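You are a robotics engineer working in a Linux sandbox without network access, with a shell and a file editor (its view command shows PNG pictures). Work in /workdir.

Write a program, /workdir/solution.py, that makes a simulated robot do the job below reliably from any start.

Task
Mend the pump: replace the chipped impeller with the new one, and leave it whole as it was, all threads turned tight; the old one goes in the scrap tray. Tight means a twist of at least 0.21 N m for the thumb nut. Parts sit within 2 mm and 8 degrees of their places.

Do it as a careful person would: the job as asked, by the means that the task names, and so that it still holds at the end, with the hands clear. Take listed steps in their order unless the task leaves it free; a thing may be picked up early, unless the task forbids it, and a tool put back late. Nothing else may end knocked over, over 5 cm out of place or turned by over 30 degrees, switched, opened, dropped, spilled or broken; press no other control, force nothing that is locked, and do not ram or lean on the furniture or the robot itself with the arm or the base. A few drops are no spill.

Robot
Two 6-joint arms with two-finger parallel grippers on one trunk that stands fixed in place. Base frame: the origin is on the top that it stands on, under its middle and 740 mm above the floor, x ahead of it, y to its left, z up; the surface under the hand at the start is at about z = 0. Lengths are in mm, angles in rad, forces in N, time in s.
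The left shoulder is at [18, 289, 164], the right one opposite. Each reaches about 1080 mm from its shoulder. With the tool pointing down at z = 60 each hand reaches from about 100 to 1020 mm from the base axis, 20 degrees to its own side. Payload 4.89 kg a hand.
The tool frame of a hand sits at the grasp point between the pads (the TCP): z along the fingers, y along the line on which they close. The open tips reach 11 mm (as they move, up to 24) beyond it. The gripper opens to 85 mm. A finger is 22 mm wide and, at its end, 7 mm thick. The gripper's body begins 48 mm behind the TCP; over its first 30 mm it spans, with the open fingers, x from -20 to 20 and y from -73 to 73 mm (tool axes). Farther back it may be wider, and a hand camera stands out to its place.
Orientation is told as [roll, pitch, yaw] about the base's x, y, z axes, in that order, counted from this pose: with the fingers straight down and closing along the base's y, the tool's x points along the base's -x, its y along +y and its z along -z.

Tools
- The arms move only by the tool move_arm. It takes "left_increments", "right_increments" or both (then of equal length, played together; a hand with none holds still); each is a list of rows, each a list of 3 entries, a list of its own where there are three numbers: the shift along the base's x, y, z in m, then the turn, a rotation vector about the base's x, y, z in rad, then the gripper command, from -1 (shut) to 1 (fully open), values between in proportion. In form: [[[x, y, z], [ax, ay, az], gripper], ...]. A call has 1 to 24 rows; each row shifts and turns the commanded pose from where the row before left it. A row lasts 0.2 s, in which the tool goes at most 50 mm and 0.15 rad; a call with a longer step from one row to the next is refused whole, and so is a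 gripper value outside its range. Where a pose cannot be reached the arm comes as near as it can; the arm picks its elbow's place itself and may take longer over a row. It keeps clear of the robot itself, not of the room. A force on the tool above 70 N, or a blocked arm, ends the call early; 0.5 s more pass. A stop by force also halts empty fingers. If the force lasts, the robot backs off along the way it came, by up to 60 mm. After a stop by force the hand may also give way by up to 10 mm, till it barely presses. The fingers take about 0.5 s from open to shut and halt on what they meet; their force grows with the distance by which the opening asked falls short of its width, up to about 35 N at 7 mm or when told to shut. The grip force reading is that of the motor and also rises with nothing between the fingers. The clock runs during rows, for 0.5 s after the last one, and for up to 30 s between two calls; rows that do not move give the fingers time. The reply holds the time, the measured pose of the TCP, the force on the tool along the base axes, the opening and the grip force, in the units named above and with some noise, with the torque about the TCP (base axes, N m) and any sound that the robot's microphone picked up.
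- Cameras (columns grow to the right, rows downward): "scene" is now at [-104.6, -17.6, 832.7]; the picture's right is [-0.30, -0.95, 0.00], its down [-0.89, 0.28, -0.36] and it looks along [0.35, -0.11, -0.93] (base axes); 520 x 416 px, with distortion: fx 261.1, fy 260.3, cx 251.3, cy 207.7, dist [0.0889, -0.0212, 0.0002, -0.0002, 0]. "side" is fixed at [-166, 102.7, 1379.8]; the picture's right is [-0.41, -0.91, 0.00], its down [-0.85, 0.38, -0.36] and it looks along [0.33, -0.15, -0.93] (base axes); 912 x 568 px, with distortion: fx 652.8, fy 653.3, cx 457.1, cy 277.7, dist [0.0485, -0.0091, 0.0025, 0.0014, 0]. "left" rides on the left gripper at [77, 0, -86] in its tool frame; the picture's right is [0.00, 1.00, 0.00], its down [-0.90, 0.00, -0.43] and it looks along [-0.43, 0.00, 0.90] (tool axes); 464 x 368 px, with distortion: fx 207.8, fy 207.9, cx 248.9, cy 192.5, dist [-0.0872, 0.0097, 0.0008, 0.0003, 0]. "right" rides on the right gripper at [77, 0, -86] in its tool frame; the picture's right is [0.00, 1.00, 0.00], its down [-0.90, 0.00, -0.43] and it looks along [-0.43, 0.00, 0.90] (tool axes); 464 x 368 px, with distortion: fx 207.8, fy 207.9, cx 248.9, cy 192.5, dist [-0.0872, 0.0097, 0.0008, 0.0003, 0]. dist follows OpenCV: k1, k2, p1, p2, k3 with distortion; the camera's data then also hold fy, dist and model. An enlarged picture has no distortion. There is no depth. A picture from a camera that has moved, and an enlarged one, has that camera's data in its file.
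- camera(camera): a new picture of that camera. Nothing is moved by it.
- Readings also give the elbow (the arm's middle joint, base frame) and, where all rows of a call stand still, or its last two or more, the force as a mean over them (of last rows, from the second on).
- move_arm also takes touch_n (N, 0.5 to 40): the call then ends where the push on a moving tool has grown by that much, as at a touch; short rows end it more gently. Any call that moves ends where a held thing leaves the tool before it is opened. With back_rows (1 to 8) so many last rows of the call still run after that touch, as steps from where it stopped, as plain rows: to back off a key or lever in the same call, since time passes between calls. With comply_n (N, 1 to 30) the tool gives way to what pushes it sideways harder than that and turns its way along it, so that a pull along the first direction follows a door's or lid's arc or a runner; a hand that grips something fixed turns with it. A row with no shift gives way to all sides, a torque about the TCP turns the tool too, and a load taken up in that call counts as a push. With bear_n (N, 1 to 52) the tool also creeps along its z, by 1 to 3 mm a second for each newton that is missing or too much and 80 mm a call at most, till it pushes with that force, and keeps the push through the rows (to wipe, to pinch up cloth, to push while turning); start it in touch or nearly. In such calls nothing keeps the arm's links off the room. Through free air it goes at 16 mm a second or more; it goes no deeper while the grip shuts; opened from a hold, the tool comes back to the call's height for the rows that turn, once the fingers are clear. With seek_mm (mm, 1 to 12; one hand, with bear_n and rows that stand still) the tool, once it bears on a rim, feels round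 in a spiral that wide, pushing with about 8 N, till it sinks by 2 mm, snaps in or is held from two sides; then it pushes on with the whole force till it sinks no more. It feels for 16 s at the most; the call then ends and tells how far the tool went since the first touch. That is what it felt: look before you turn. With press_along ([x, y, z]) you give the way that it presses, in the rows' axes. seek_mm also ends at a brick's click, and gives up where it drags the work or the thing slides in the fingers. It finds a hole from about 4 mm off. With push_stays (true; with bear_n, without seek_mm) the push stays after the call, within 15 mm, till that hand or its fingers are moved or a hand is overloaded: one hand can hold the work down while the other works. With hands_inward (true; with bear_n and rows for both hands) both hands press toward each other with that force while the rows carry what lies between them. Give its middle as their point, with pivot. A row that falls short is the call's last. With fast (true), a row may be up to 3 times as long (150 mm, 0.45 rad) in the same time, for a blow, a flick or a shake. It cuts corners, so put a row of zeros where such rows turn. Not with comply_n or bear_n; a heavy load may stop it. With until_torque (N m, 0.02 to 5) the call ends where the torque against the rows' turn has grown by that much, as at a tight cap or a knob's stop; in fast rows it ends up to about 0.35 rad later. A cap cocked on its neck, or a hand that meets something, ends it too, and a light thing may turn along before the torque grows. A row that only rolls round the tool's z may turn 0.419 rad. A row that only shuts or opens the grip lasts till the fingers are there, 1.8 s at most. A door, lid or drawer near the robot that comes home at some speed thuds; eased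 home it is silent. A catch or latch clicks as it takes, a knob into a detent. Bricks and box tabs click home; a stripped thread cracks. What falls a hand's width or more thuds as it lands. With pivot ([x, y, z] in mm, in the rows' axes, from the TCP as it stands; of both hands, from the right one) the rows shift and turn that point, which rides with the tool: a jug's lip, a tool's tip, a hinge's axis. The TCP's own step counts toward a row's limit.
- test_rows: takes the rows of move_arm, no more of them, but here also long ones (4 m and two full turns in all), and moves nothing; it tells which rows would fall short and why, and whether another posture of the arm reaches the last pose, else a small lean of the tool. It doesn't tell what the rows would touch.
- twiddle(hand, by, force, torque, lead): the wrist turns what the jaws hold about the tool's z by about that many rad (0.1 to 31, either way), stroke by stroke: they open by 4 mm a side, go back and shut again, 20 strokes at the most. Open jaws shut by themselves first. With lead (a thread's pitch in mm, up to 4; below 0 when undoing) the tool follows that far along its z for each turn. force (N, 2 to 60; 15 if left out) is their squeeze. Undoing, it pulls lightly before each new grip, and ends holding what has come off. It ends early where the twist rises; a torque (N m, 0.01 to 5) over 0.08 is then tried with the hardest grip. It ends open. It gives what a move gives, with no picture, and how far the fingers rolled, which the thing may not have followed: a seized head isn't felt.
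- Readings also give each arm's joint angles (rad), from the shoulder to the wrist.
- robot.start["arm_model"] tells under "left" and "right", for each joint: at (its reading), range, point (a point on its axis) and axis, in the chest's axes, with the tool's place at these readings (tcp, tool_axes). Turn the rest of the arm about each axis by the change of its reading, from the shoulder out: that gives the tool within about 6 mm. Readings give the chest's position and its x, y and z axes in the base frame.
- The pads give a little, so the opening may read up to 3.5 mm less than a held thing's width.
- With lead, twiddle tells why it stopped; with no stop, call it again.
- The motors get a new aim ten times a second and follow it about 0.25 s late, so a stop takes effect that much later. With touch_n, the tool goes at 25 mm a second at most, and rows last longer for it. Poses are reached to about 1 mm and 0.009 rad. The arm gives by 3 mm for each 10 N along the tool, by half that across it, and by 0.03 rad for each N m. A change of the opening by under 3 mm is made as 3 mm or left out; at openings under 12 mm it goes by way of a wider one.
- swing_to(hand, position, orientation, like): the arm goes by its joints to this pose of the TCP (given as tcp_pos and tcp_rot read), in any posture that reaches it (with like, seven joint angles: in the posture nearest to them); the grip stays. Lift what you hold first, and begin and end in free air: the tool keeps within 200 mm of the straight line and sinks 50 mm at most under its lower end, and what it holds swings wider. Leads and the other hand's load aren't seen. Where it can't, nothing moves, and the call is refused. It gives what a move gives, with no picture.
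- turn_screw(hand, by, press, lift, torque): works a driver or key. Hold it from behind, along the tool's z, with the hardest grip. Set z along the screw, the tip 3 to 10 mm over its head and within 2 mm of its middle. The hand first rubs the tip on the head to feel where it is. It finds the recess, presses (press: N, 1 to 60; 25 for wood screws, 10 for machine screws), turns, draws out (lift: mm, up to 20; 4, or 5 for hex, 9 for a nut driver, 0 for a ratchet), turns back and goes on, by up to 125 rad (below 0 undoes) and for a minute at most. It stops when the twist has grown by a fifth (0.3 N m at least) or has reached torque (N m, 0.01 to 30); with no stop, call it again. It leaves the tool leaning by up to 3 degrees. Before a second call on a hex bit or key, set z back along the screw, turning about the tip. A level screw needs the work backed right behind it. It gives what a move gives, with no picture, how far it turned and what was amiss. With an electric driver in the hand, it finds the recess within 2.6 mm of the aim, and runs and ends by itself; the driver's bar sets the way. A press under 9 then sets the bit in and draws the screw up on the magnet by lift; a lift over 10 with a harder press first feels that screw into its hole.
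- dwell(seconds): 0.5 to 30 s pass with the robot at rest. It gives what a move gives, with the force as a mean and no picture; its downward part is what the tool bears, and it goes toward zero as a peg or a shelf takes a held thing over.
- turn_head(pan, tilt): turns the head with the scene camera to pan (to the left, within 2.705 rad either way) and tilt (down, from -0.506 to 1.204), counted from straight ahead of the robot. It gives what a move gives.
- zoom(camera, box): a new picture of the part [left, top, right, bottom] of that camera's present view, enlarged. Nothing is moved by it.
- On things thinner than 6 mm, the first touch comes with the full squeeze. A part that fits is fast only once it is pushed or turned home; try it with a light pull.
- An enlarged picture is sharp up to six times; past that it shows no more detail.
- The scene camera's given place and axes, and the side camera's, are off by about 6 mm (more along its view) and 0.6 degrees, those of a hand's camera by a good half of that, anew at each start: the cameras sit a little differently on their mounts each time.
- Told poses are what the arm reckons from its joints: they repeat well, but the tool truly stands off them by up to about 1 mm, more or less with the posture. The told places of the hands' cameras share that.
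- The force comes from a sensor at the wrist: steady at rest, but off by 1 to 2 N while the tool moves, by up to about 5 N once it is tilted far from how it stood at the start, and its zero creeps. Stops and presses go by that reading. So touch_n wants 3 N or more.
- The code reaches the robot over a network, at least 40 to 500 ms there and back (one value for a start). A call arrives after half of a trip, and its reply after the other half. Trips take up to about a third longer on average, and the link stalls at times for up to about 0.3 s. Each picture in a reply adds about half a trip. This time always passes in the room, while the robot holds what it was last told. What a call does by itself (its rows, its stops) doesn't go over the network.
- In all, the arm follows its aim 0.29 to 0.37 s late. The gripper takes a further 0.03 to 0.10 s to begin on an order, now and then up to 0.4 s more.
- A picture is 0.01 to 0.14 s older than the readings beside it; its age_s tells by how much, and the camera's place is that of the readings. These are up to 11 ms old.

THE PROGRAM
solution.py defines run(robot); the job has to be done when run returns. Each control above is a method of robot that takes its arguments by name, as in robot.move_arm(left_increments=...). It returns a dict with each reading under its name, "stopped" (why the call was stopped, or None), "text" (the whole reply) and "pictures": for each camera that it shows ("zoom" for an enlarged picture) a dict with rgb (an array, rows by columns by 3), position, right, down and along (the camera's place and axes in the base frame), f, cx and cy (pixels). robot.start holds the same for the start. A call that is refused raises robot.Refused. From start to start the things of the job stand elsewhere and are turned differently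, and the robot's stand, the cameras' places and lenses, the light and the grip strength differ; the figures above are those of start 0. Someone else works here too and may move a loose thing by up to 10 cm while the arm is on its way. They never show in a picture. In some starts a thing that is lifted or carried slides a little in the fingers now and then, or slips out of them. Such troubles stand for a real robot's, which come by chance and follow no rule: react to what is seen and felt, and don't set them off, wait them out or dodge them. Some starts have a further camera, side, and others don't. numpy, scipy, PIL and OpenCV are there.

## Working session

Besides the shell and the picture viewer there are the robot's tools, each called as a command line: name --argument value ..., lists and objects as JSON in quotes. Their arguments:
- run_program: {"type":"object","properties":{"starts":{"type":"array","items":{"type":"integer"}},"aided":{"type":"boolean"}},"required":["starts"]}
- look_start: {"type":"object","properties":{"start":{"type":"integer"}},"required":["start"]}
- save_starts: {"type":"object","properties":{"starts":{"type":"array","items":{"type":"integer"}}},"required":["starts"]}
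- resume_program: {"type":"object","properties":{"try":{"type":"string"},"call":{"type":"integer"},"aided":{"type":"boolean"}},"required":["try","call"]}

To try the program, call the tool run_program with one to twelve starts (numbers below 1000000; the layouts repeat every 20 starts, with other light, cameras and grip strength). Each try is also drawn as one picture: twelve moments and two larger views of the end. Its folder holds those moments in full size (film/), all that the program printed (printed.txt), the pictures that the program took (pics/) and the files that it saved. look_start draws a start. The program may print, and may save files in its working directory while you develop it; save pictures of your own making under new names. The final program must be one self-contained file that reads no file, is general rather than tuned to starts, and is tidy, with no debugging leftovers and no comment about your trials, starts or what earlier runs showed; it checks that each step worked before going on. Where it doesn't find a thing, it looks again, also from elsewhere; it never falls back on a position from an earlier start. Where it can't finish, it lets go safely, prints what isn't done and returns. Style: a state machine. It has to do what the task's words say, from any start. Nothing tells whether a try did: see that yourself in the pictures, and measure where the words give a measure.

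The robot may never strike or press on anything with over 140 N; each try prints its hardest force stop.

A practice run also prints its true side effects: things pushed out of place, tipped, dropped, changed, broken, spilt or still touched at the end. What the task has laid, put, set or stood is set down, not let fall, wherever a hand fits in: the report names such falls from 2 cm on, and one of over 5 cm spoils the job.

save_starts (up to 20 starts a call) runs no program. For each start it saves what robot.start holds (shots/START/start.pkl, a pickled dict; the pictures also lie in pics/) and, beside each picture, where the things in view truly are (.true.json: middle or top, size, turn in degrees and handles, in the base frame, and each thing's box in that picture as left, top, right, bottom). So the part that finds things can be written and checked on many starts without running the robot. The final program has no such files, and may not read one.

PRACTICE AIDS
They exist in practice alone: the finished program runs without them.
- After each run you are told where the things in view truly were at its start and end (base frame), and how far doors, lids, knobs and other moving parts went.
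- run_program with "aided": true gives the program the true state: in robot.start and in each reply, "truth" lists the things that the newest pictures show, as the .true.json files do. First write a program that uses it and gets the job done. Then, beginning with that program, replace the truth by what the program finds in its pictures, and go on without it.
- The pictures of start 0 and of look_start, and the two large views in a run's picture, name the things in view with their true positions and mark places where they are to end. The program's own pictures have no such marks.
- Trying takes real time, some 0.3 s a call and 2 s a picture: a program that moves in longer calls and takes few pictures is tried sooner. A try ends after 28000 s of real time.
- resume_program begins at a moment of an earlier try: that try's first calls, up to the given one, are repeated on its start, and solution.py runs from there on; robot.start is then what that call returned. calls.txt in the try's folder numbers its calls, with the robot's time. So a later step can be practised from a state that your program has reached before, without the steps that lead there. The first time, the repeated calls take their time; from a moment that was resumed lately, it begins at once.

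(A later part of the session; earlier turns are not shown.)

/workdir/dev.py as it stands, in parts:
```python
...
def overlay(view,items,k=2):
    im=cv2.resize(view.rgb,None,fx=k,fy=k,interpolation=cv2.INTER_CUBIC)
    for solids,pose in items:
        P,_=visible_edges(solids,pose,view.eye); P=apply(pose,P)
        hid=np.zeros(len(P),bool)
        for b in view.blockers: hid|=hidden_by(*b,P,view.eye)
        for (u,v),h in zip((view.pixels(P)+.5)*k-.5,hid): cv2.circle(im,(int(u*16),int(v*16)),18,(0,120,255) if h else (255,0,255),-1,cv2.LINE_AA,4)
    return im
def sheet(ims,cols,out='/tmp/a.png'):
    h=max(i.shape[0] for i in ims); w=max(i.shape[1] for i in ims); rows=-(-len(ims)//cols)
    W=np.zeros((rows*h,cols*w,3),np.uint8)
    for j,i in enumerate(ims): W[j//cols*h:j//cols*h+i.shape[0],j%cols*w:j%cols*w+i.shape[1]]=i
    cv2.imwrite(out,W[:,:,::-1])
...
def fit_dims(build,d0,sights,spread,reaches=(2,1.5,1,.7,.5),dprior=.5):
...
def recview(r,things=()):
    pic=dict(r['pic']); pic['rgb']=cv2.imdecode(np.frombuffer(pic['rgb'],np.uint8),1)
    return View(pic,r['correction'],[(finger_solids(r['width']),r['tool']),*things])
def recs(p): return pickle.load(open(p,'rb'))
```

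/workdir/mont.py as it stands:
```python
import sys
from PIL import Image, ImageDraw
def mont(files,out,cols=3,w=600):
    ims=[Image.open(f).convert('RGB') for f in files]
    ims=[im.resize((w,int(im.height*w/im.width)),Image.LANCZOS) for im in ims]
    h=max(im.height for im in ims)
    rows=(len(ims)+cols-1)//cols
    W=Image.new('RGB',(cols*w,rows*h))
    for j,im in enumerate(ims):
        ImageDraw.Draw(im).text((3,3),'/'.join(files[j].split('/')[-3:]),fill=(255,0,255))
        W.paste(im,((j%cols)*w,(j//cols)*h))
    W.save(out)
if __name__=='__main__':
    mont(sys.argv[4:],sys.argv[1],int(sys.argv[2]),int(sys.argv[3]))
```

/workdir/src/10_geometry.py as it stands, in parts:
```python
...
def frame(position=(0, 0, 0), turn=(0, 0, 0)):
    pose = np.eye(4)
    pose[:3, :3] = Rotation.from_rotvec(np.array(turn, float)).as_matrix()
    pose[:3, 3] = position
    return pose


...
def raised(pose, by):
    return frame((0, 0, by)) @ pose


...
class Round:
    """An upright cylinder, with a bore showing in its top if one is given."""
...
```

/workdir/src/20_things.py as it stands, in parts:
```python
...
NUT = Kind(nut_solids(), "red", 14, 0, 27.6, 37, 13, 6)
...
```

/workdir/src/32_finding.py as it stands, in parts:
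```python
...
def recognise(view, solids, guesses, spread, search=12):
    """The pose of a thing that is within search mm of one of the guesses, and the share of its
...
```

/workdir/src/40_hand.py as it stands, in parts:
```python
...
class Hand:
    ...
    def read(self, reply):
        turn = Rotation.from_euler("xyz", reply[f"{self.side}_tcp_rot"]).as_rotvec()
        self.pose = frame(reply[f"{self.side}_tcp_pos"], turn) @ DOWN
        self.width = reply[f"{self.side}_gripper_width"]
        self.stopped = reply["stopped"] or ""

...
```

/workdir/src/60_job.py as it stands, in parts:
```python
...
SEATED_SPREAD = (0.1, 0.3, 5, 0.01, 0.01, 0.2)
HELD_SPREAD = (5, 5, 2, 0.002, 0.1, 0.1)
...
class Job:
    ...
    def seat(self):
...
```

View /tmp/a.png

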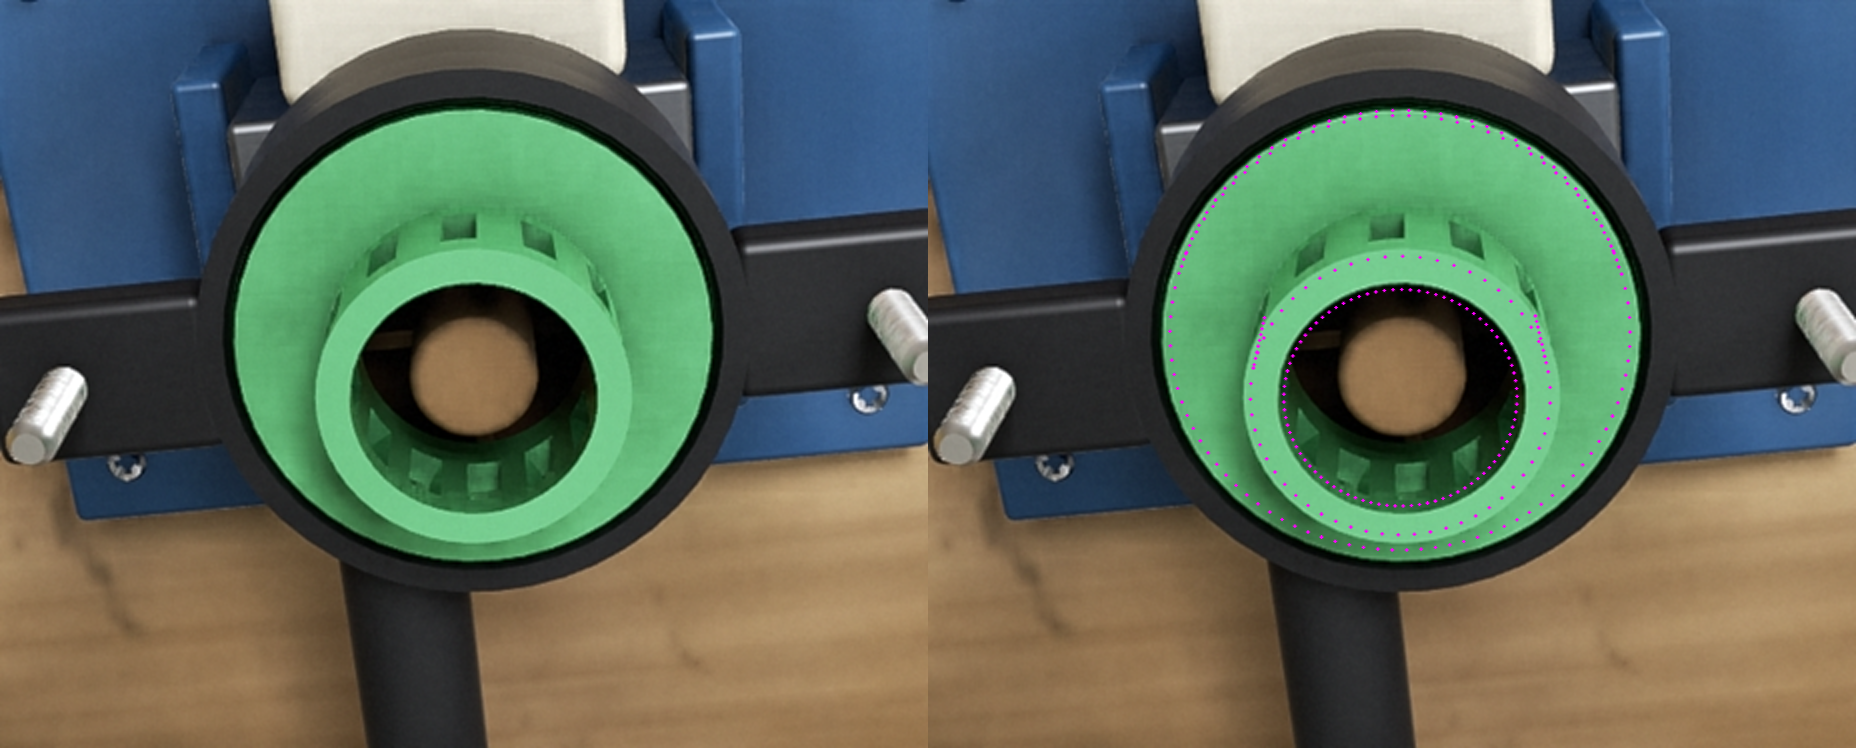

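```bash
cd /workdir && cat > /tmp/t.py <<'E'
exec(open('/workdir/dev.py').read())
R=recs('data/r015/rec0.pkl')
rs=[r for r in R if r['n'] in (145,159,173)]
V=[recview(r) for r in rs]; seat=rs[0]['pump']@frame((0,0,80))
def build(R,r,b): return [Round(R,0,3),Round(r,3,22,bore=b)]
v,S=fit_dims(build,dict(R=31,r=19,b=15),lambda u:[(v,seat@frame(u[:3])) for v in V],(1,1,.05))
print(recognise(V[0],S,[raised(seat,z) for z in range(0,16,3)],SEATED_SPREAD,0))
E
python /tmp/t.py; python mont.py /tmp/a.png 4 460 data/009_start0/*zoom.png; grep -n "w [0-9]" data/r015/log0.txt | sed -n 100,112p; ls runs/009_start0 runs/010_start0; cat runs/009_start0/printed.txt | cut -c1-220 | head -80
```

```text
[ 0.316 -0.023 -0.005] {'R': 31.14, 'r': 18.97, 'b': 14.87} med [0.15, 0.12, 0.12]
(array([[  0.995,  -0.103,  -0.014, 261.695],
       [  0.103,   0.995,   0.001,  26.423],
       [  0.013,  -0.002,   1.   ,  80.63 ],
       [  0.   ,   0.   ,   0.   ,   1.   ]]), np.float64(0.9478827361563518))
137:    124 move t226 4  [261.4, 26.1, 194.9] [0.0, 0.003, 0.0] F [-0.3, -0.3, -0.2] Tz 0.01 w 85.3 0.1  
141:    127 move t227 2  [261.5, 26.0, 194.7] [0.0, 0.003, 0.094] F [0.7, -0.7, -0.1] Tz -0.01 w 43.5 0.0  
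142:    128 move t228 2  [261.5, 26.1, 167.3] [0.0, 0.003, 0.094] F [0.5, 0.4, 0.3] Tz 0.01 w 43.5 0.0  
143:    129 move t231 8 {'touch_n': 4} [261.8, 26.3, 136.6] [0.0, 0.003, 0.094] F [0.6, 0.3, -0.4] Tz 0.02 w 43.5 0.1  
144:    130 move t233 1  [261.9, 26.2, 136.9] [0.0, 0.002, 0.093] F [0.7, 0.0, 0.4] Tz 0.01 w 27.6 34.4  
146:    131 move t235 8  [261.8, 26.3, 164.9] [0.0, 0.003, 0.093] F [0.5, 0.0, -1.2] Tz 0.0 w 27.6 34.7  
148:    133 move t236 2  [261.4, 26.0, 194.5] [0.0, 0.003, 0.093] F [0.6, -0.5, -1.3] Tz 0.0 w 27.6 34.9  
149:    134 move t238 6  [279.5, 219.8, 194.4] [0.0, -0.005, 0.0] F [0.9, 0.0, -0.9] Tz 0.0 w 27.6 34.6  
150:    135 move t240 4  [280.9, 219.6, 82.2] [0.004, -0.005, 0.0] F [-0.2, 0.0, -0.3] Tz 0.01 w 27.6 35.0  
153:    137 move t241 2  [280.0, 220.0, 77.2] [0.004, -0.005, 0.0] F [1.0, -0.1, 0.1] Tz 0.03 w 27.6 34.8  
154:    138 move t244 13 {'touch_n': 3} [280.4, 220.3, 53.0] [0.002, -0.004, 0.0] F [0.3, -0.4, 0.7] Tz 0.03 w 27.6 35.6 TOUCH 
155:    139 move t246 1  [280.4, 220.3, 52.9] [0.002, -0.004, 0.0] F [0.6, -0.7, 0.4] Tz 0.02 w 43.5 0.1  
156:    140 move t247 5  [279.9, 219.7, 195.1] [0.002, -0.004, 0.0] F [0.6, 0.3, -0.8] Tz 0.0 w 43.5 0.0  
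runs/009_start0:
calls.txt
film
film.png
pics
printed.txt
solution.py

runs/010_start0:
calls.txt
film
film.png
pics
printed.txt
solution.py
goto t 409.1 left [400.1, 480.2, 380.0] [-0.005, 0.003, 0.0] F [-0.1, -0.1, -0.3] None T [0.01, -0.03, 0.0] w 85.3 0.1 J6 -0.576 STOP 
goto t 410.3 right [267.8, -287.5, 169.7] [0.001, -0.002, 0.086] F [0.9, 1.1, -0.1] None T [-0.19, 0.14, 0.02] w 16.0 34.6 J6 -0.094 STOP 
goto t 411.6 right [268.6, -287.1, 60.3] [0.0, 0.0, 0.084] F [0.4, 0.2, 0.7] None T [-0.04, 0.05, 0.03] w 16.0 34.9 J6 -0.089 STOP 
rel t 413.2 right [269.1, -287.2, 48.6] [0.0, 0.0, 0.084] F [1.0, 0.0, 0.8] None T [-0.01, 0.12, 0.02] w 16.0 34.5 J6 -0.091 STOP stopped in row 5 (right hand): the force on the tool changed by as muc
rel t 414.3 right [269.1, -287.2, 48.6] [0.0, 0.0, 0.084] F [1.0, -0.2, 0.2] [0.88, -0.1, 0.26] T [0.0, 0.13, 0.02] w 35.6 0.0 J6 -0.091 STOP 
goto t 415.9 right [267.0, -286.7, 190.2] [0.0, -0.002, 0.084] F [0.8, -0.7, -0.5] None T [0.08, 0.1, 0.01] w 35.6 0.0 J6 -0.087 STOP 
   TRUE chipped impeller [269.0, -287.0, 20.0] -84.0 0 [4.0, 35.0]
right hand would fall short: row 1, 2 (row 1: the arm would meet the other arm; short by 6.0 mm and 0.0 rad; another posture of the arm reaches the last pose)
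goto t 419.4 right [200.2, 156.3, 190.2] [-0.007, 0.005, -0.483] F [1.0, -0.3, 0.1] None T [0.03, 0.14, 0.02] w 35.6 0.1 J6 1.587 STOP 
goto t 421.1 right [142.2, 155.6, 120.9] [0.005, -0.002, -0.483] F [1.1, 0.1, 0.1] None T [-0.03, 0.16, 0.02] w 35.6 0.0 J6 1.681 STOP 
goto t 422.6 right [125.7, 156.9, 45.1] [0.0, 0.005, -0.494] F [0.9, 0.0, 1.2] None T [-0.01, 0.13, 0.02] w 35.6 0.1 J6 1.716 STOP 
rel t 423.8 right [125.6, 156.4, 45.0] [0.0, 0.005, -0.494] F [0.9, 0.6, 1.5] [0.83, 0.5, 1.43] T [-0.06, 0.1, 0.03] w 16.0 34.5 J6 1.716 STOP 
goto t 424.9 right [125.2, 156.0, 100.3] [0.0, 0.005, -0.494] F [0.1, 0.4, -1.2] None T [-0.07, 0.01, 0.0] w 16.0 34.6 J6 1.716 STOP 
   TRUE new impeller [125.0, 157.0, 71.0] -28.0 0 [55.0, 86.0]
goto t 427.2 right [261.1, 26.2, 179.1] [0.002, -0.007, 0.091] F [0.4, 0.3, -0.6] None T [-0.08, 0.07, 0.02] w 16.0 34.8 J6 0.78 STOP 
fine t 428.3 right [261.0, 28.6, 128.3] [-0.002, 0.003, 0.082] F [0.4, -0.3, 1.2] None T [0.03, 0.05, 0.02] w 16.0 35.1 J6 0.791 STOP 
fine t 429.3 right [261.7, 26.8, 128.8] [-0.002, 0.004, 0.091] F [0.6, -0.3, -0.1] None T [0.03, 0.09, 0.02] w 16.0 34.6 J6 0.778 STOP 
   TRUE new impeller [261.0, 27.0, 99.0] 6.0 0 [84.0, 115.0]
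rel t 431.6 right [261.5, 26.6, 120.5] [-0.002, 0.004, 0.091] F [1.0, 0.5, -0.2] None T [0.0, 0.06, 0.01] w 16.0 35.0 J6 0.778 STOP stopped in row 6 (right hand): the force on the tool changed by as muc
rel t 432.7 right [261.6, 26.6, 120.5] [-0.002, 0.004, 0.091] F [-0.1, -0.4, 2.9] None T [-0.02, 0.04, 0.02] w 16.0 34.9 J6 0.778 STOP 
rel t 433.9 right [262.0, 26.8, 119.4] [-0.002, 0.004, 0.091] F [0.3, -1.0, 5.2] None T [0.02, 0.12, 0.02] w 16.0 34.7 J6 0.778 STOP 
rel t 435.0 right [262.2, 27.1, 118.7] [-0.002, 0.004, 0.091] F [-0.2, -0.7, 6.1] None T [-0.06, 0.09, 0.02] w 16.0 35.0 J6 0.778 STOP 
rel t 436.2 right [262.1, 27.1, 118.5] [-0.002, 0.0, 0.091] F [-0.9, -1.5, 10.0] None T [-0.16, 0.18, 0.02] w 16.0 34.9 J6 0.778 STOP 
rel t 437.3 right [262.2, 27.0, 117.5] [0.004, -0.002, 0.091] F [0.1, 1.1, 10.1] None T [-0.1, 0.14, 0.02] w 16.0 34.6 J6 0.778 STOP 
rel t 438.5 right [262.2, 26.9, 116.4] [0.002, -0.002, 0.091] F [-0.2, 0.9, 13.7] None T [-0.11, 0.13, 0.02] w 16.0 34.4 J6 0.778 STOP 
rel t 439.6 right [262.0, 27.0, 116.0] [0.002, -0.005, 0.091] F [1.1, -0.8, 16.6] None T [-0.13, 0.09, 0.02] w 16.0 34.2 J6 0.78 STOP 
rel t 440.8 right [262.4, 27.1, 114.6] [0.002, -0.002, 0.091] F [-0.6, -0.2, 16.5] None T [-0.11, 0.15, 0.01] w 16.0 34.5 J6 0.778 STOP 
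rel t 442.0 right [262.3, 27.1, 114.2] [0.0, -0.004, 0.091] F [0.7, -1.7, 19.2] None T [-0.12, 0.11, 0.02] w 16.0 35.4 J6 0.78 STOP 
rel t 443.1 right [262.2, 27.2, 113.6] [0.0, -0.006, 0.091] F [0.8, -2.1, 20.4] None T [-0.17, 0.15, 0.02] w 16.0 35.2 J6 0.78 STOP 
rel t 444.3 right [262.3, 27.1, 111.6] [0.0, -0.006, 0.091] F [0.3, -2.9, 21.0] None T [-0.15, 0.14, 0.01] w 16.0 34.8 J6 0.78 STOP 
rel t 445.4 right [262.0, 27.2, 109.8] [0.0, -0.004, 0.091] F [0.1, -3.1, 20.7] None T [-0.18, 0.16, 0.01] w 16.0 34.4 J6 0.78 STOP 
   TRUE new impeller [262.0, 27.0, 81.0] 6.0 1 [65.0, 96.0]
rel t 447.1 right [262.0, 27.1, 109.7] [0.0, -0.006, 0.091] F [4.1, 2.4, -0.8] None T [-0.09, 0.06, 0.02] w 16.0 34.7 J6 0.78 STOP 
rel t 448.2 right [261.0, 26.4, 109.8] [0.0, -0.006, 0.091] F [0.7, 0.2, -0.3] [1.12, 0.63, 0.1] T [-0.04, 0.11, 0.01] w 30.4 0.1 J6 0.782 STOP 
goto t 449.4 right [261.1, 27.3, 169.9] [0.0, 0.004, 0.082] F [0.7, 0.2, 0.1] None T [-0.05, 0.1, 0.01] w 30.4 0.0 J6 0.789 STOP 
   TRUE new impeller [262.0, 27.0, 81.0] 6.0 1 [65.0, 96.0]
goto t 451.4 right [172.1, -110.0, 169.8] [0.004, 0.003, 0.09] F [0.6, 0.2, -0.5] None T [-0.05, 0.11, 0.02] w 55.6 0.0 J6 0.71 STOP 
fine t 453.0 right [171.7, -110.0, 32.9] [-0.007, 0.0, 0.091] F [0.1, 1.0, 0.2] None T [-0.16, 0.02, 0.02] w 55.6 0.1 J6 0.719 STOP 
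fine t 453.9 right [171.1, -109.6, 32.2] [0.004, -0.005, 0.082] F [0.3, 0.6, 0.4] None T [-0.11, 0.06, 0.03] w 55.6 0.2 J6 0.728 STOP 
rel t 455.1 right [171.4, -109.3, 32.4] [0.004, -0.005, 0.082] F [0.8, 1.0, 0.4] [0.66, 1.06, 0.44] T [-0.16, 0.13, 0.02] w 36.0 34.3 J6 0.728 STOP 
goto t 456.6 right [170.6, -110.6, 170.0] [-0.003, 0.005, 0.091] F [0.4, 0.0, -0.1] None T [-0.02, 0.07, 0.0] w 36.0 34.6 J6 0.716 STOP 
goto t 458.2 right [261.9, 27.6, 169.7] [0.004, 0.002, 0.082] F [0.8, -0.2, -0.5] None T [0.01, 0.11, 0.01] w 36.0 34.2 J6 0.787 STOP 
fine t 459.2 right [260.7, 26.5, 132.9] [-0.002, -0.004, 0.089] F [0.9, 0.0, 0.7] None T [-0.01, 0.13, 0.02] w 36.0 34.8 J6 0.784 STOP 
fine t 460.1 right [260.8, 26.6, 133.0] [-0.002, -0.002, 0.089] F [0.9, 0.1, 0.9] None T [-0.03, 0.14, 0.02] w 36.0 34.7 J6 0.784 STOP 
rel t 462.9 right [261.3, 27.3, 112.3] [-0.002, -0.002, 0.089] F [0.9, 0.7, 1.0] None T [-0.07, 0.09, 0.01] w 36.0 35.2 J6 0.784 STOP stopped in row 10 (right hand): the force on the tool changed by as mu
rel t 464.0 right [261.3, 27.3, 112.2] [-0.002, -0.002, 0.089] F [0.8, 0.6, 0.1] [0.65, 0.57, 0.61] T [-0.1, 0.12, 0.02] w 55.2 0.1 J6 0.784 STOP 
goto t 465.2 right [260.8, 26.0, 190.5] [0.0, -0.004, 0.089] F [0.8, -0.2, -0.7] None T [0.01, 0.13, 0.0] w 55.2 0.0 J6 0.782 STOP 
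   TRUE fluff strainer [262.0, 27.0, 91.0] -84.0 0 [80.0, 102.0]
goto t 466.9 right [299.3, 190.1, 189.4] [-0.002, 0.007, 0.084] F [0.4, 0.3, 0.6] None T [-0.04, 0.04, 0.0] w 55.2 0.0 J6 0.906 STOP 
fine t 468.4 right [299.2, 188.7, 53.4] [0.002, -0.003, 0.089] F [0.4, 0.6, 0.6] None T [-0.09, 0.06, 0.03] w 55.2 0.1 J6 0.901 STOP 
fine t 469.4 right [299.6, 189.7, 53.6] [0.004, -0.003, 0.089] F [0.5, 0.1, 0.7] None T [-0.04, 0.08, 0.02] w 55.2 0.1 J6 0.902 STOP 
rel t 471.6 right [299.5, 189.8, 53.7] [0.004, -0.002, 0.087] F [0.6, -0.4, 3.1] [0.42, 0.28, 2.12] T [0.05, 0.13, 0.01] w 27.6 34.6 J6 0.902 STOP 
goto t 473.3 right [300.0, 189.1, 189.7] [-0.003, 0.002, 0.087] F [0.6, -0.2, -0.5] None T [0.01, 0.1, 0.0] w 27.6 35.4 J6 0.902 STOP 
goto t 474.8 right [260.6, 26.8, 189.7] [-0.003, 0.002, 0.085] F [0.2, 0.4, -0.3] None T [-0.09, 0.04, 0.02] w 27.6 34.1 J6 0.785 STOP 
fine t 475.8 right [261.1, 27.2, 159.7] [0.005, -0.001, 0.087] F [0.9, -0.1, -0.5] None T [0.0, 0.15, 0.02] w 27.6 34.4 J6 0.784 STOP 
fine t 476.7 right [261.9, 27.2, 160.4] [-0.003, 0.0, 0.087] F [0.7, 0.7, -0.3] None T [-0.12, 0.11, 0.01] w 27.6 34.5 J6 0.784 STOP 
rel t 479.7 right [262.0, 27.5, 137.8] [0.0, 0.0, 0.087] F [1.2, 1.0, 0.9] None T [0.01, 0.17, 0.01] w 27.6 34.8 J6 0.784 STOP stopped in row 10 (right hand): the force on the tool changed by as mu
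rel t 480.9 right [262.0, 27.5, 137.8] [0.0, 0.0, 0.087] F [1.2, 0.3, 0.0] [1.08, 0.59, 0.38] T [-0.06, 0.18, 0.02] w 50.0 0.0 J6 0.784 STOP 
goto t 482.1 right [260.5, 26.7, 189.7] [0.0, 0.0, 0.085] F [0.7, -0.4, 0.2] None T [0.03, 0.11, 0.01] w 50.0 0.0 J6 0.785 STOP 
   TRUE pump cover [261.0, 27.0, 108.0] -85.0 0 [84.0, 132.0]
goto t 483.8 right [300.1, -129.8, 190.2] [0.005, 0.0, 0.087] F [1.5, 0.4, -0.9] None T [-0.08, 0.23, 0.01] w 42.0 0.0 J6 0.426 STOP 
fine t 485.3 right [300.6, -130.0, 34.7] [-0.007, -0.002, 0.087] F [0.7, -0.2, 0.1] None T [0.02, 0.11, 0.03] w 41.6 0.0 J6 0.433 STOP 
fine t 486.3 right [301.7, -129.4, 33.6] [-0.004, 0.007, 0.087] F [0.4, -0.6, 1.0] None T [0.08, 0.06, 0.03] w 41.6 0.1 J6 0.428 STOP 
rel t 487.4 right [301.8, -129.4, 33.8] [-0.004, 0.007, 0.087] F [0.6, -0.2, 0.9] [0.31, -0.41, 1.04] T [0.02, 0.12, 0.02] w 27.6 34.6 J6 0.428 STOP 
goto t 488.8 right [299.4, -129.8, 160.1] [0.007, -0.002, 0.087] F [0.8, 0.7, -0.8] None T [-0.11, 0.13, 0.0] w 27.6 34.7 J6 0.426 STOP 
goto t 490.1 right [266.3, -27.1, 159.9] [0.0, -0.004, 0.087] F [0.8, -0.1, 0.4] None T [0.0, 0.12, 0.0] w 27.6 35.6 J6 0.695 STOP 
spin t 492.7 right [266.7, -27.0, 160.2] [-0.004, -0.006, -2.7] F [0.5, 0.7, -0.3] None T [-0.11, 0.09, 0.01] w 27.6 34.7 J6 -2.806 STOP 
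fine t 493.7 right [266.2, -26.9, 140.0] [0.004, 0.002, -2.691] F [0.1, 0.0, 0.5] None T [-0.01, 0.04, 0.03] w 27.6 35.2 J6 -2.808 STOP 
fine t 494.6 right [266.2, -26.9, 139.9] [0.002, 0.002, -2.702] F [0.6, 0.1, 0.3] None T [-0.03, 0.11, 0.02] w 27.6 34.2 J6 -2.8 STOP 
rel t 496.4 right [265.9, -27.0, 136.4] [0.002, 0.002, -2.7] F [0.1, 0.4, 1.4] None T [-0.08, 0.05, 0.02] w 27.6 35.0 J6 -2.8 STOP stopped in row 4 (right hand): the force on the tool changed by as muc
   TRUE thumb nut [339.0, -90.0, 14.0] -176.0 0 [0.0, 28.0]
   TRUE thumb nut [267.0, -27.0, 116.0] 27.0 0 [103.0, 130.0]
spin t 500.3 right [265.8, -27.3, 135.1] [-0.007, -0.002, -2.121] F [-0.9, -2.8, 0.6] None T [-0.06, 0.11, 0.02] w 27.6 34.6 J6 2.899 STOP 
   TRUE thumb nut [339.0, -90.0, 14.0] -176.0 0 [0.0, 28.0]
   TRUE thumb nut [267.0, -26.0, 115.0] 61.0 1 [101.0, 129.0]
spin t 504.4 right [266.2, -26.4, 135.2] [0.002, 0.002, -2.706] F [0.4, 0.7, 0.3] None T [-0.12, 0.07, 0.01] w 37.9 0.1 J6 -2.793 STOP 
spin t 509.2 right [266.3, -26.8, 134.3] [0.002, 0.003, -2.121] F [0.1, 0.8, 1.1] None T [-0.15, -0.06, 0.03] w 27.6 34.7 J6 2.902 STOP 
   TRUE thumb nut [339.0, -90.0, 14.0] -176.0 0 [0.0, 28.0]
   TRUE thumb nut [266.0, -27.0, 109.0] 95.0 0 [95.0, 123.0]
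spin t 513.3 right [266.2, -26.4, 133.7] [0.0, 0.002, -2.702] F [0.9, -0.4, -0.3] None T [0.03, 0.13, 0.02] w 38.4 0.0 J6 -2.8 STOP 
```

View /tmp/a.png

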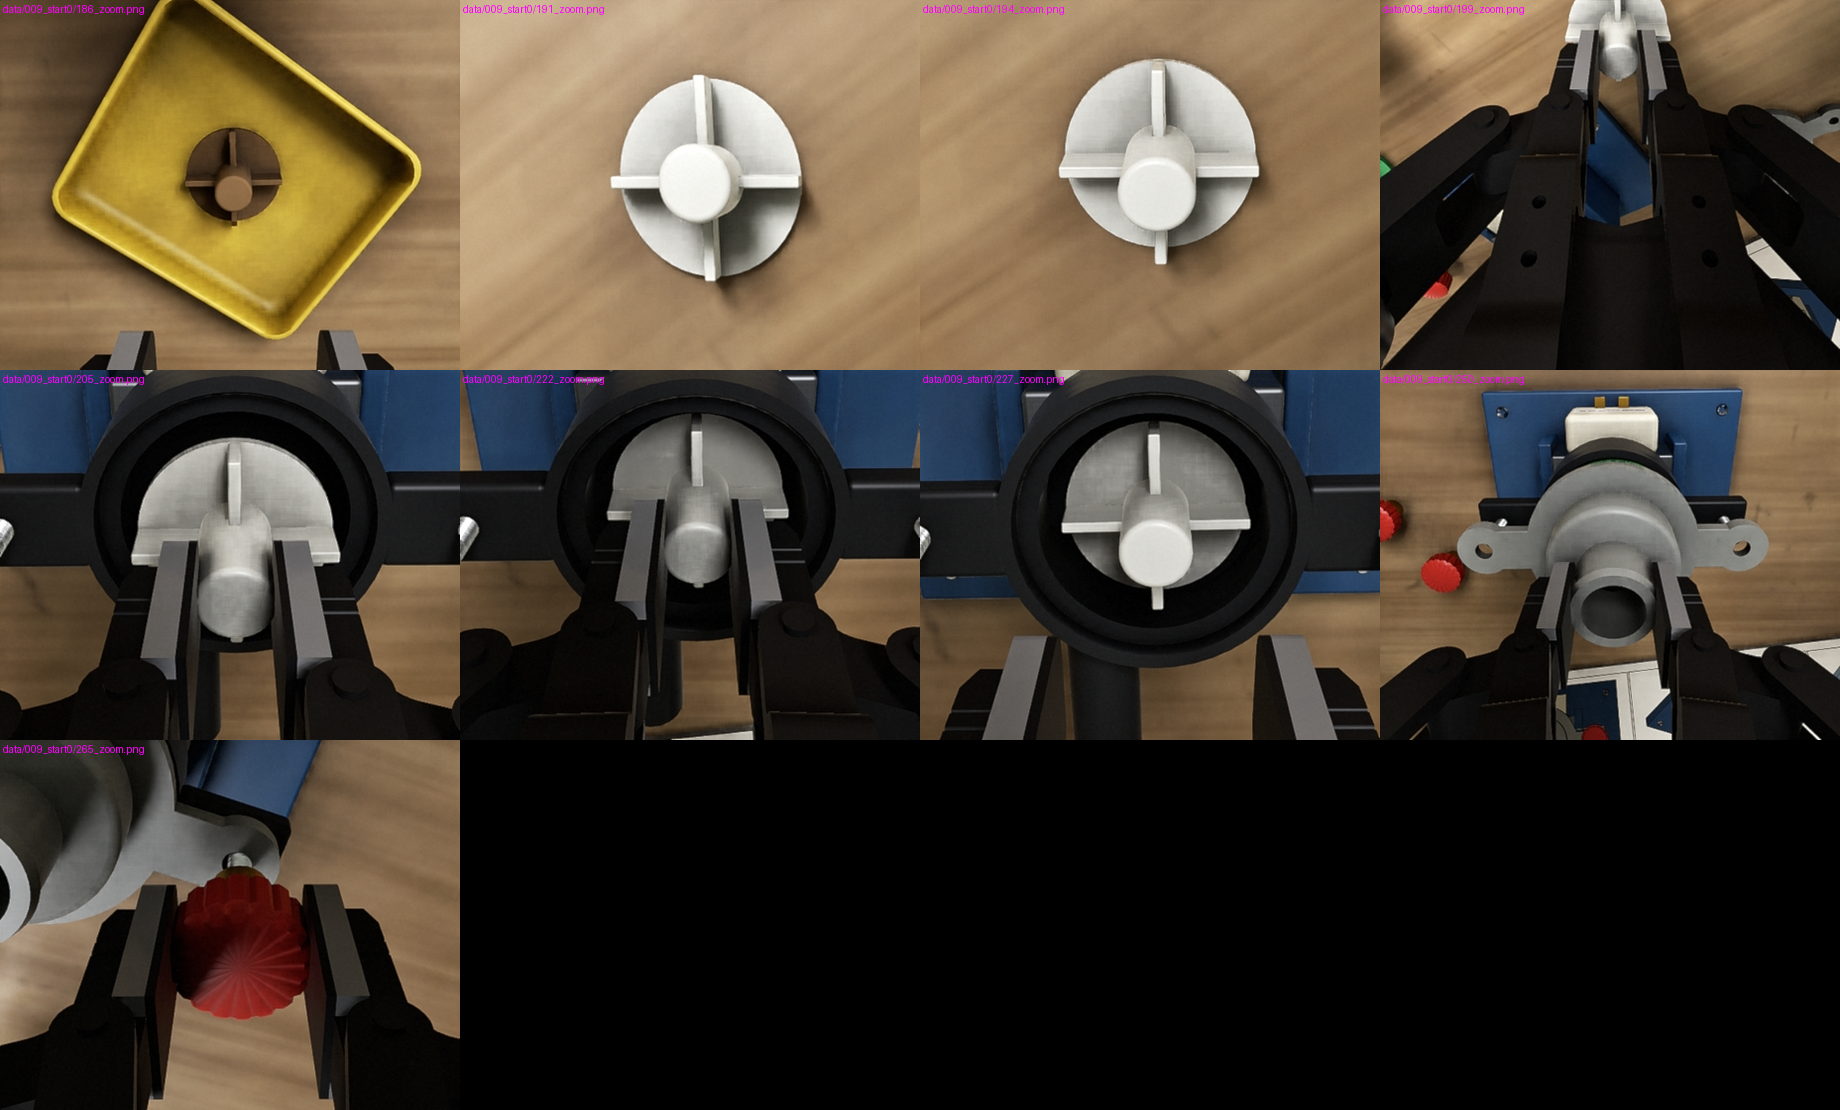

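```bash
cd /workdir && sed -i 's/STRAINER_SOLIDS = .*/STRAINER_SOLIDS = [Round(31.1, 0, 3), Round(19, 3, 22, bore=14.9)]/' src/20_things.py && cat > /tmp/t.py <<'E'
exec(open('/workdir/dev.py').read())
ims=[]
for s in (0,1):
  R=recs(f'data/r015/rec{s}.pkl')
  for r in R:
    if 'nut' in r['part'] and r['spread']==HELD_SPREAD or (s==1 and r['n']==126):
        v=recview(r); t=min([t for t in r['truth'] if 'nut' in t['name']],key=lambda t:np.linalg.norm(t['centre']-r['pose'][:3,3]))
        print(s,r['n'],t,r['tool'][:3,3],r['share'])
        ims.append(overlay(v,[(NUT.solids,r['pose'])],k=1.3))
sheet(ims,3)
E
python /tmp/t.py; grep -n "" data/r015/log1.txt | sed -n 118,150p | cut -c1-250
```

```text
0 67 {'name': 'thumb nut', 'centre': [140.0, 39.0, 41.0], 'size': [28.0, 28.0, 28.0], 'yaw': 57.0, 'tilt': 0, 'foot_top_z': [27.0, 55.0]} [139.7  39.7  66.9] 0.8695652173913043
0 115 {'name': 'thumb nut', 'centre': [161.0, -60.0, 44.0], 'size': [28.0, 28.0, 28.0], 'yaw': -131.0, 'tilt': 0, 'foot_top_z': [30.0, 57.0]} [160.5 -60.6  67.2] 0.9295774647887324
1 69 {'name': 'thumb nut', 'centre': [121.0, 100.0, 44.0], 'size': [28.0, 28.0, 28.0], 'yaw': -171.0, 'tilt': 0, 'foot_top_z': [30.0, 57.0]} [120.   99.7  67.3] 0.8904109589041096
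1 119 {'name': 'thumb nut', 'centre': [360.0, 120.0, 41.0], 'size': [28.0, 28.0, 28.0], 'yaw': -123.0, 'tilt': 0, 'foot_top_z': [28.0, 55.0]} [359.8 120.2  66.8] 0.8214285714285714
1 126 {'name': 'thumb nut', 'centre': [362.0, 128.0, 12.0], 'size': [28.0, 28.0, 28.0], 'yaw': -143.0, 'tilt': 67, 'foot_top_z': [-12.0, 35.0]} [360.1 120.4 194.7] 0.2916666666666667
118:    108 move t225 1  [235.2, 101.4, 135.6] [-0.004, 0.001, -2.431] F [0.0, 0.3, 1.2] Tz -0.03 w 36.4 0.0  
119:    109 move t229 14  [235.2, 101.2, 135.2] [0.0, -0.002, -1.848] F [0.5, 0.4, 0.5] Tz -0.03 w 36.4 0.1  
120:    110 move t230 1  [235.3, 101.2, 135.3] [0.0, -0.002, -1.848] F [0.1, -0.1, 1.0] Tz -0.01 w 27.6 38.0  
121:    111 move t234 14  [234.9, 101.1, 136.8] [0.0, 0.0, -2.433] F [0.0, 0.0, 0.5] Tz -0.04 w 27.6 37.8  
122:    112 move t236 5 {'touch_n': 4} [235.0, 101.5, 142.9] [0.0, 0.0, -2.433] F [-0.6, 0.1, 1.2] Tz -0.04 w 27.6 37.6  
123:LIFT left thumb nut BENCH att 1
124:    113 move t239 8  [234.9, 101.1, 171.1] [0.0, 0.0, -2.433] F [-0.2, 1.0, 1.5] Tz -0.03 w 27.6 37.6  
125:SET_DOWN left thumb nut BENCH att 1
126:    115 move t240 2  [234.9, 101.1, 198.9] [0.0, 0.0, -2.433] F [-0.1, -0.4, 0.3] Tz -0.03 w 27.6 37.7  
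127:    116 move t242 2  [235.0, 101.3, 194.4] [0.0, 0.0, -2.433] F [-0.1, 0.0, 0.7] Tz -0.03 w 27.6 37.7  
128:    117 move t244 8  [360.1, 120.7, 195.1] [-0.002, -0.004, 1.574] F [-0.4, 0.2, 1.3] Tz -0.01 w 27.6 37.5  
129:    118 move t246 4  [359.8, 120.2, 66.8] [0.0, -0.004, 1.573] F [0.3, 0.7, 0.6] Tz -0.02 w 27.6 37.8  
130:    119 zoom
131:  SEE 119 thumb nut [359.3 126.8 30.0 y89.6 t21.8] share 0.82 guess [359.8 120.3 29.8 y90.1 t0.2] 5 0.2s TRUE err [-0.68  1.58  2.05] z28.0 y-123.0 t0
132:    120 move t248 3  [360.7, 127.9, 61.6] [-0.002, 0.379, 1.569] F [0.8, -0.9, 0.1] Tz -0.08 w 27.6 37.3  
133:    121 move t251 13 {'touch_n': 3} [361.0, 128.1, 39.1] [0.005, 0.377, 1.571] F [1.3, -0.1, 1.0] Tz -0.1 w 27.6 37.6 TOUCH 
134:    122 move t253 1  [360.9, 128.1, 39.1] [0.005, 0.377, 1.571] F [1.0, -0.2, 0.2] Tz -0.07 w 36.4 0.0  
135:    123 move t254 5  [361.0, 127.3, 195.3] [0.003, 0.377, 1.571] F [0.5, 0.0, -0.3] Tz -0.05 w 36.4 0.1  
136:LOCATE left thumb nut BENCH att 1
137:    125 move t257 6  [360.1, 120.4, 194.7] [0.004, 0.002, 0.002] F [0.1, 0.9, 0.7] Tz -0.01 w 85.2 0.0  
138:    126 zoom
139:  SEE 126 thumb nut [359.4 127.2 -0.0 y89.9 t0.0] share 0.29 guess [360.4 120.5 0.0 y89.9 t0.0] 1 0.0s TRUE err [-2.59 -0.77  2.  ] z-12.0 y-143.0 t67
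140:    127 move t260 7  [259.7, 29.6, 400.0] [0.004, 0.002, 0.004] F [-0.1, -0.2, 1.6] Tz -0.03 w 85.2 0.1  
141:    128 camera
142:    129 move t264 5  [339.6, -109.9, 399.9] [0.0, -0.003, 0.004] F [-0.2, 0.0, 0.6] Tz -0.02 w 85.2 0.0  
143:    130 camera
144:    132 move t270 9  [359.6, 135.5, 195.6] [-0.002, 0.005, 0.0] F [-0.6, -0.5, -0.1] Tz -0.03 w 85.2 0.0  
145:    133 zoom
146:  SEE 133 thumb nut [358.2 131.4 0.0 y90.0 t0.0] share 0.42 guess [360.0 136.0 0.0 y89.9 t0.0] 1 0.1s TRUE err [-3.81  3.43  2.  ] z-12.0 y-143.0 t67
147:    134 move t273 6  [319.7, 199.7, 370.7] [0.0, 0.002, 0.0] F [-0.2, -0.5, 0.6] Tz -0.04 w 85.2 0.1  
148:    135 camera
149:    137 move t278 6  [359.4, 131.6, 195.4] [0.0, 0.002, -0.002] F [-0.6, 1.7, 1.2] Tz -0.03 w 85.2 0.1  
150:    138 zoom
```

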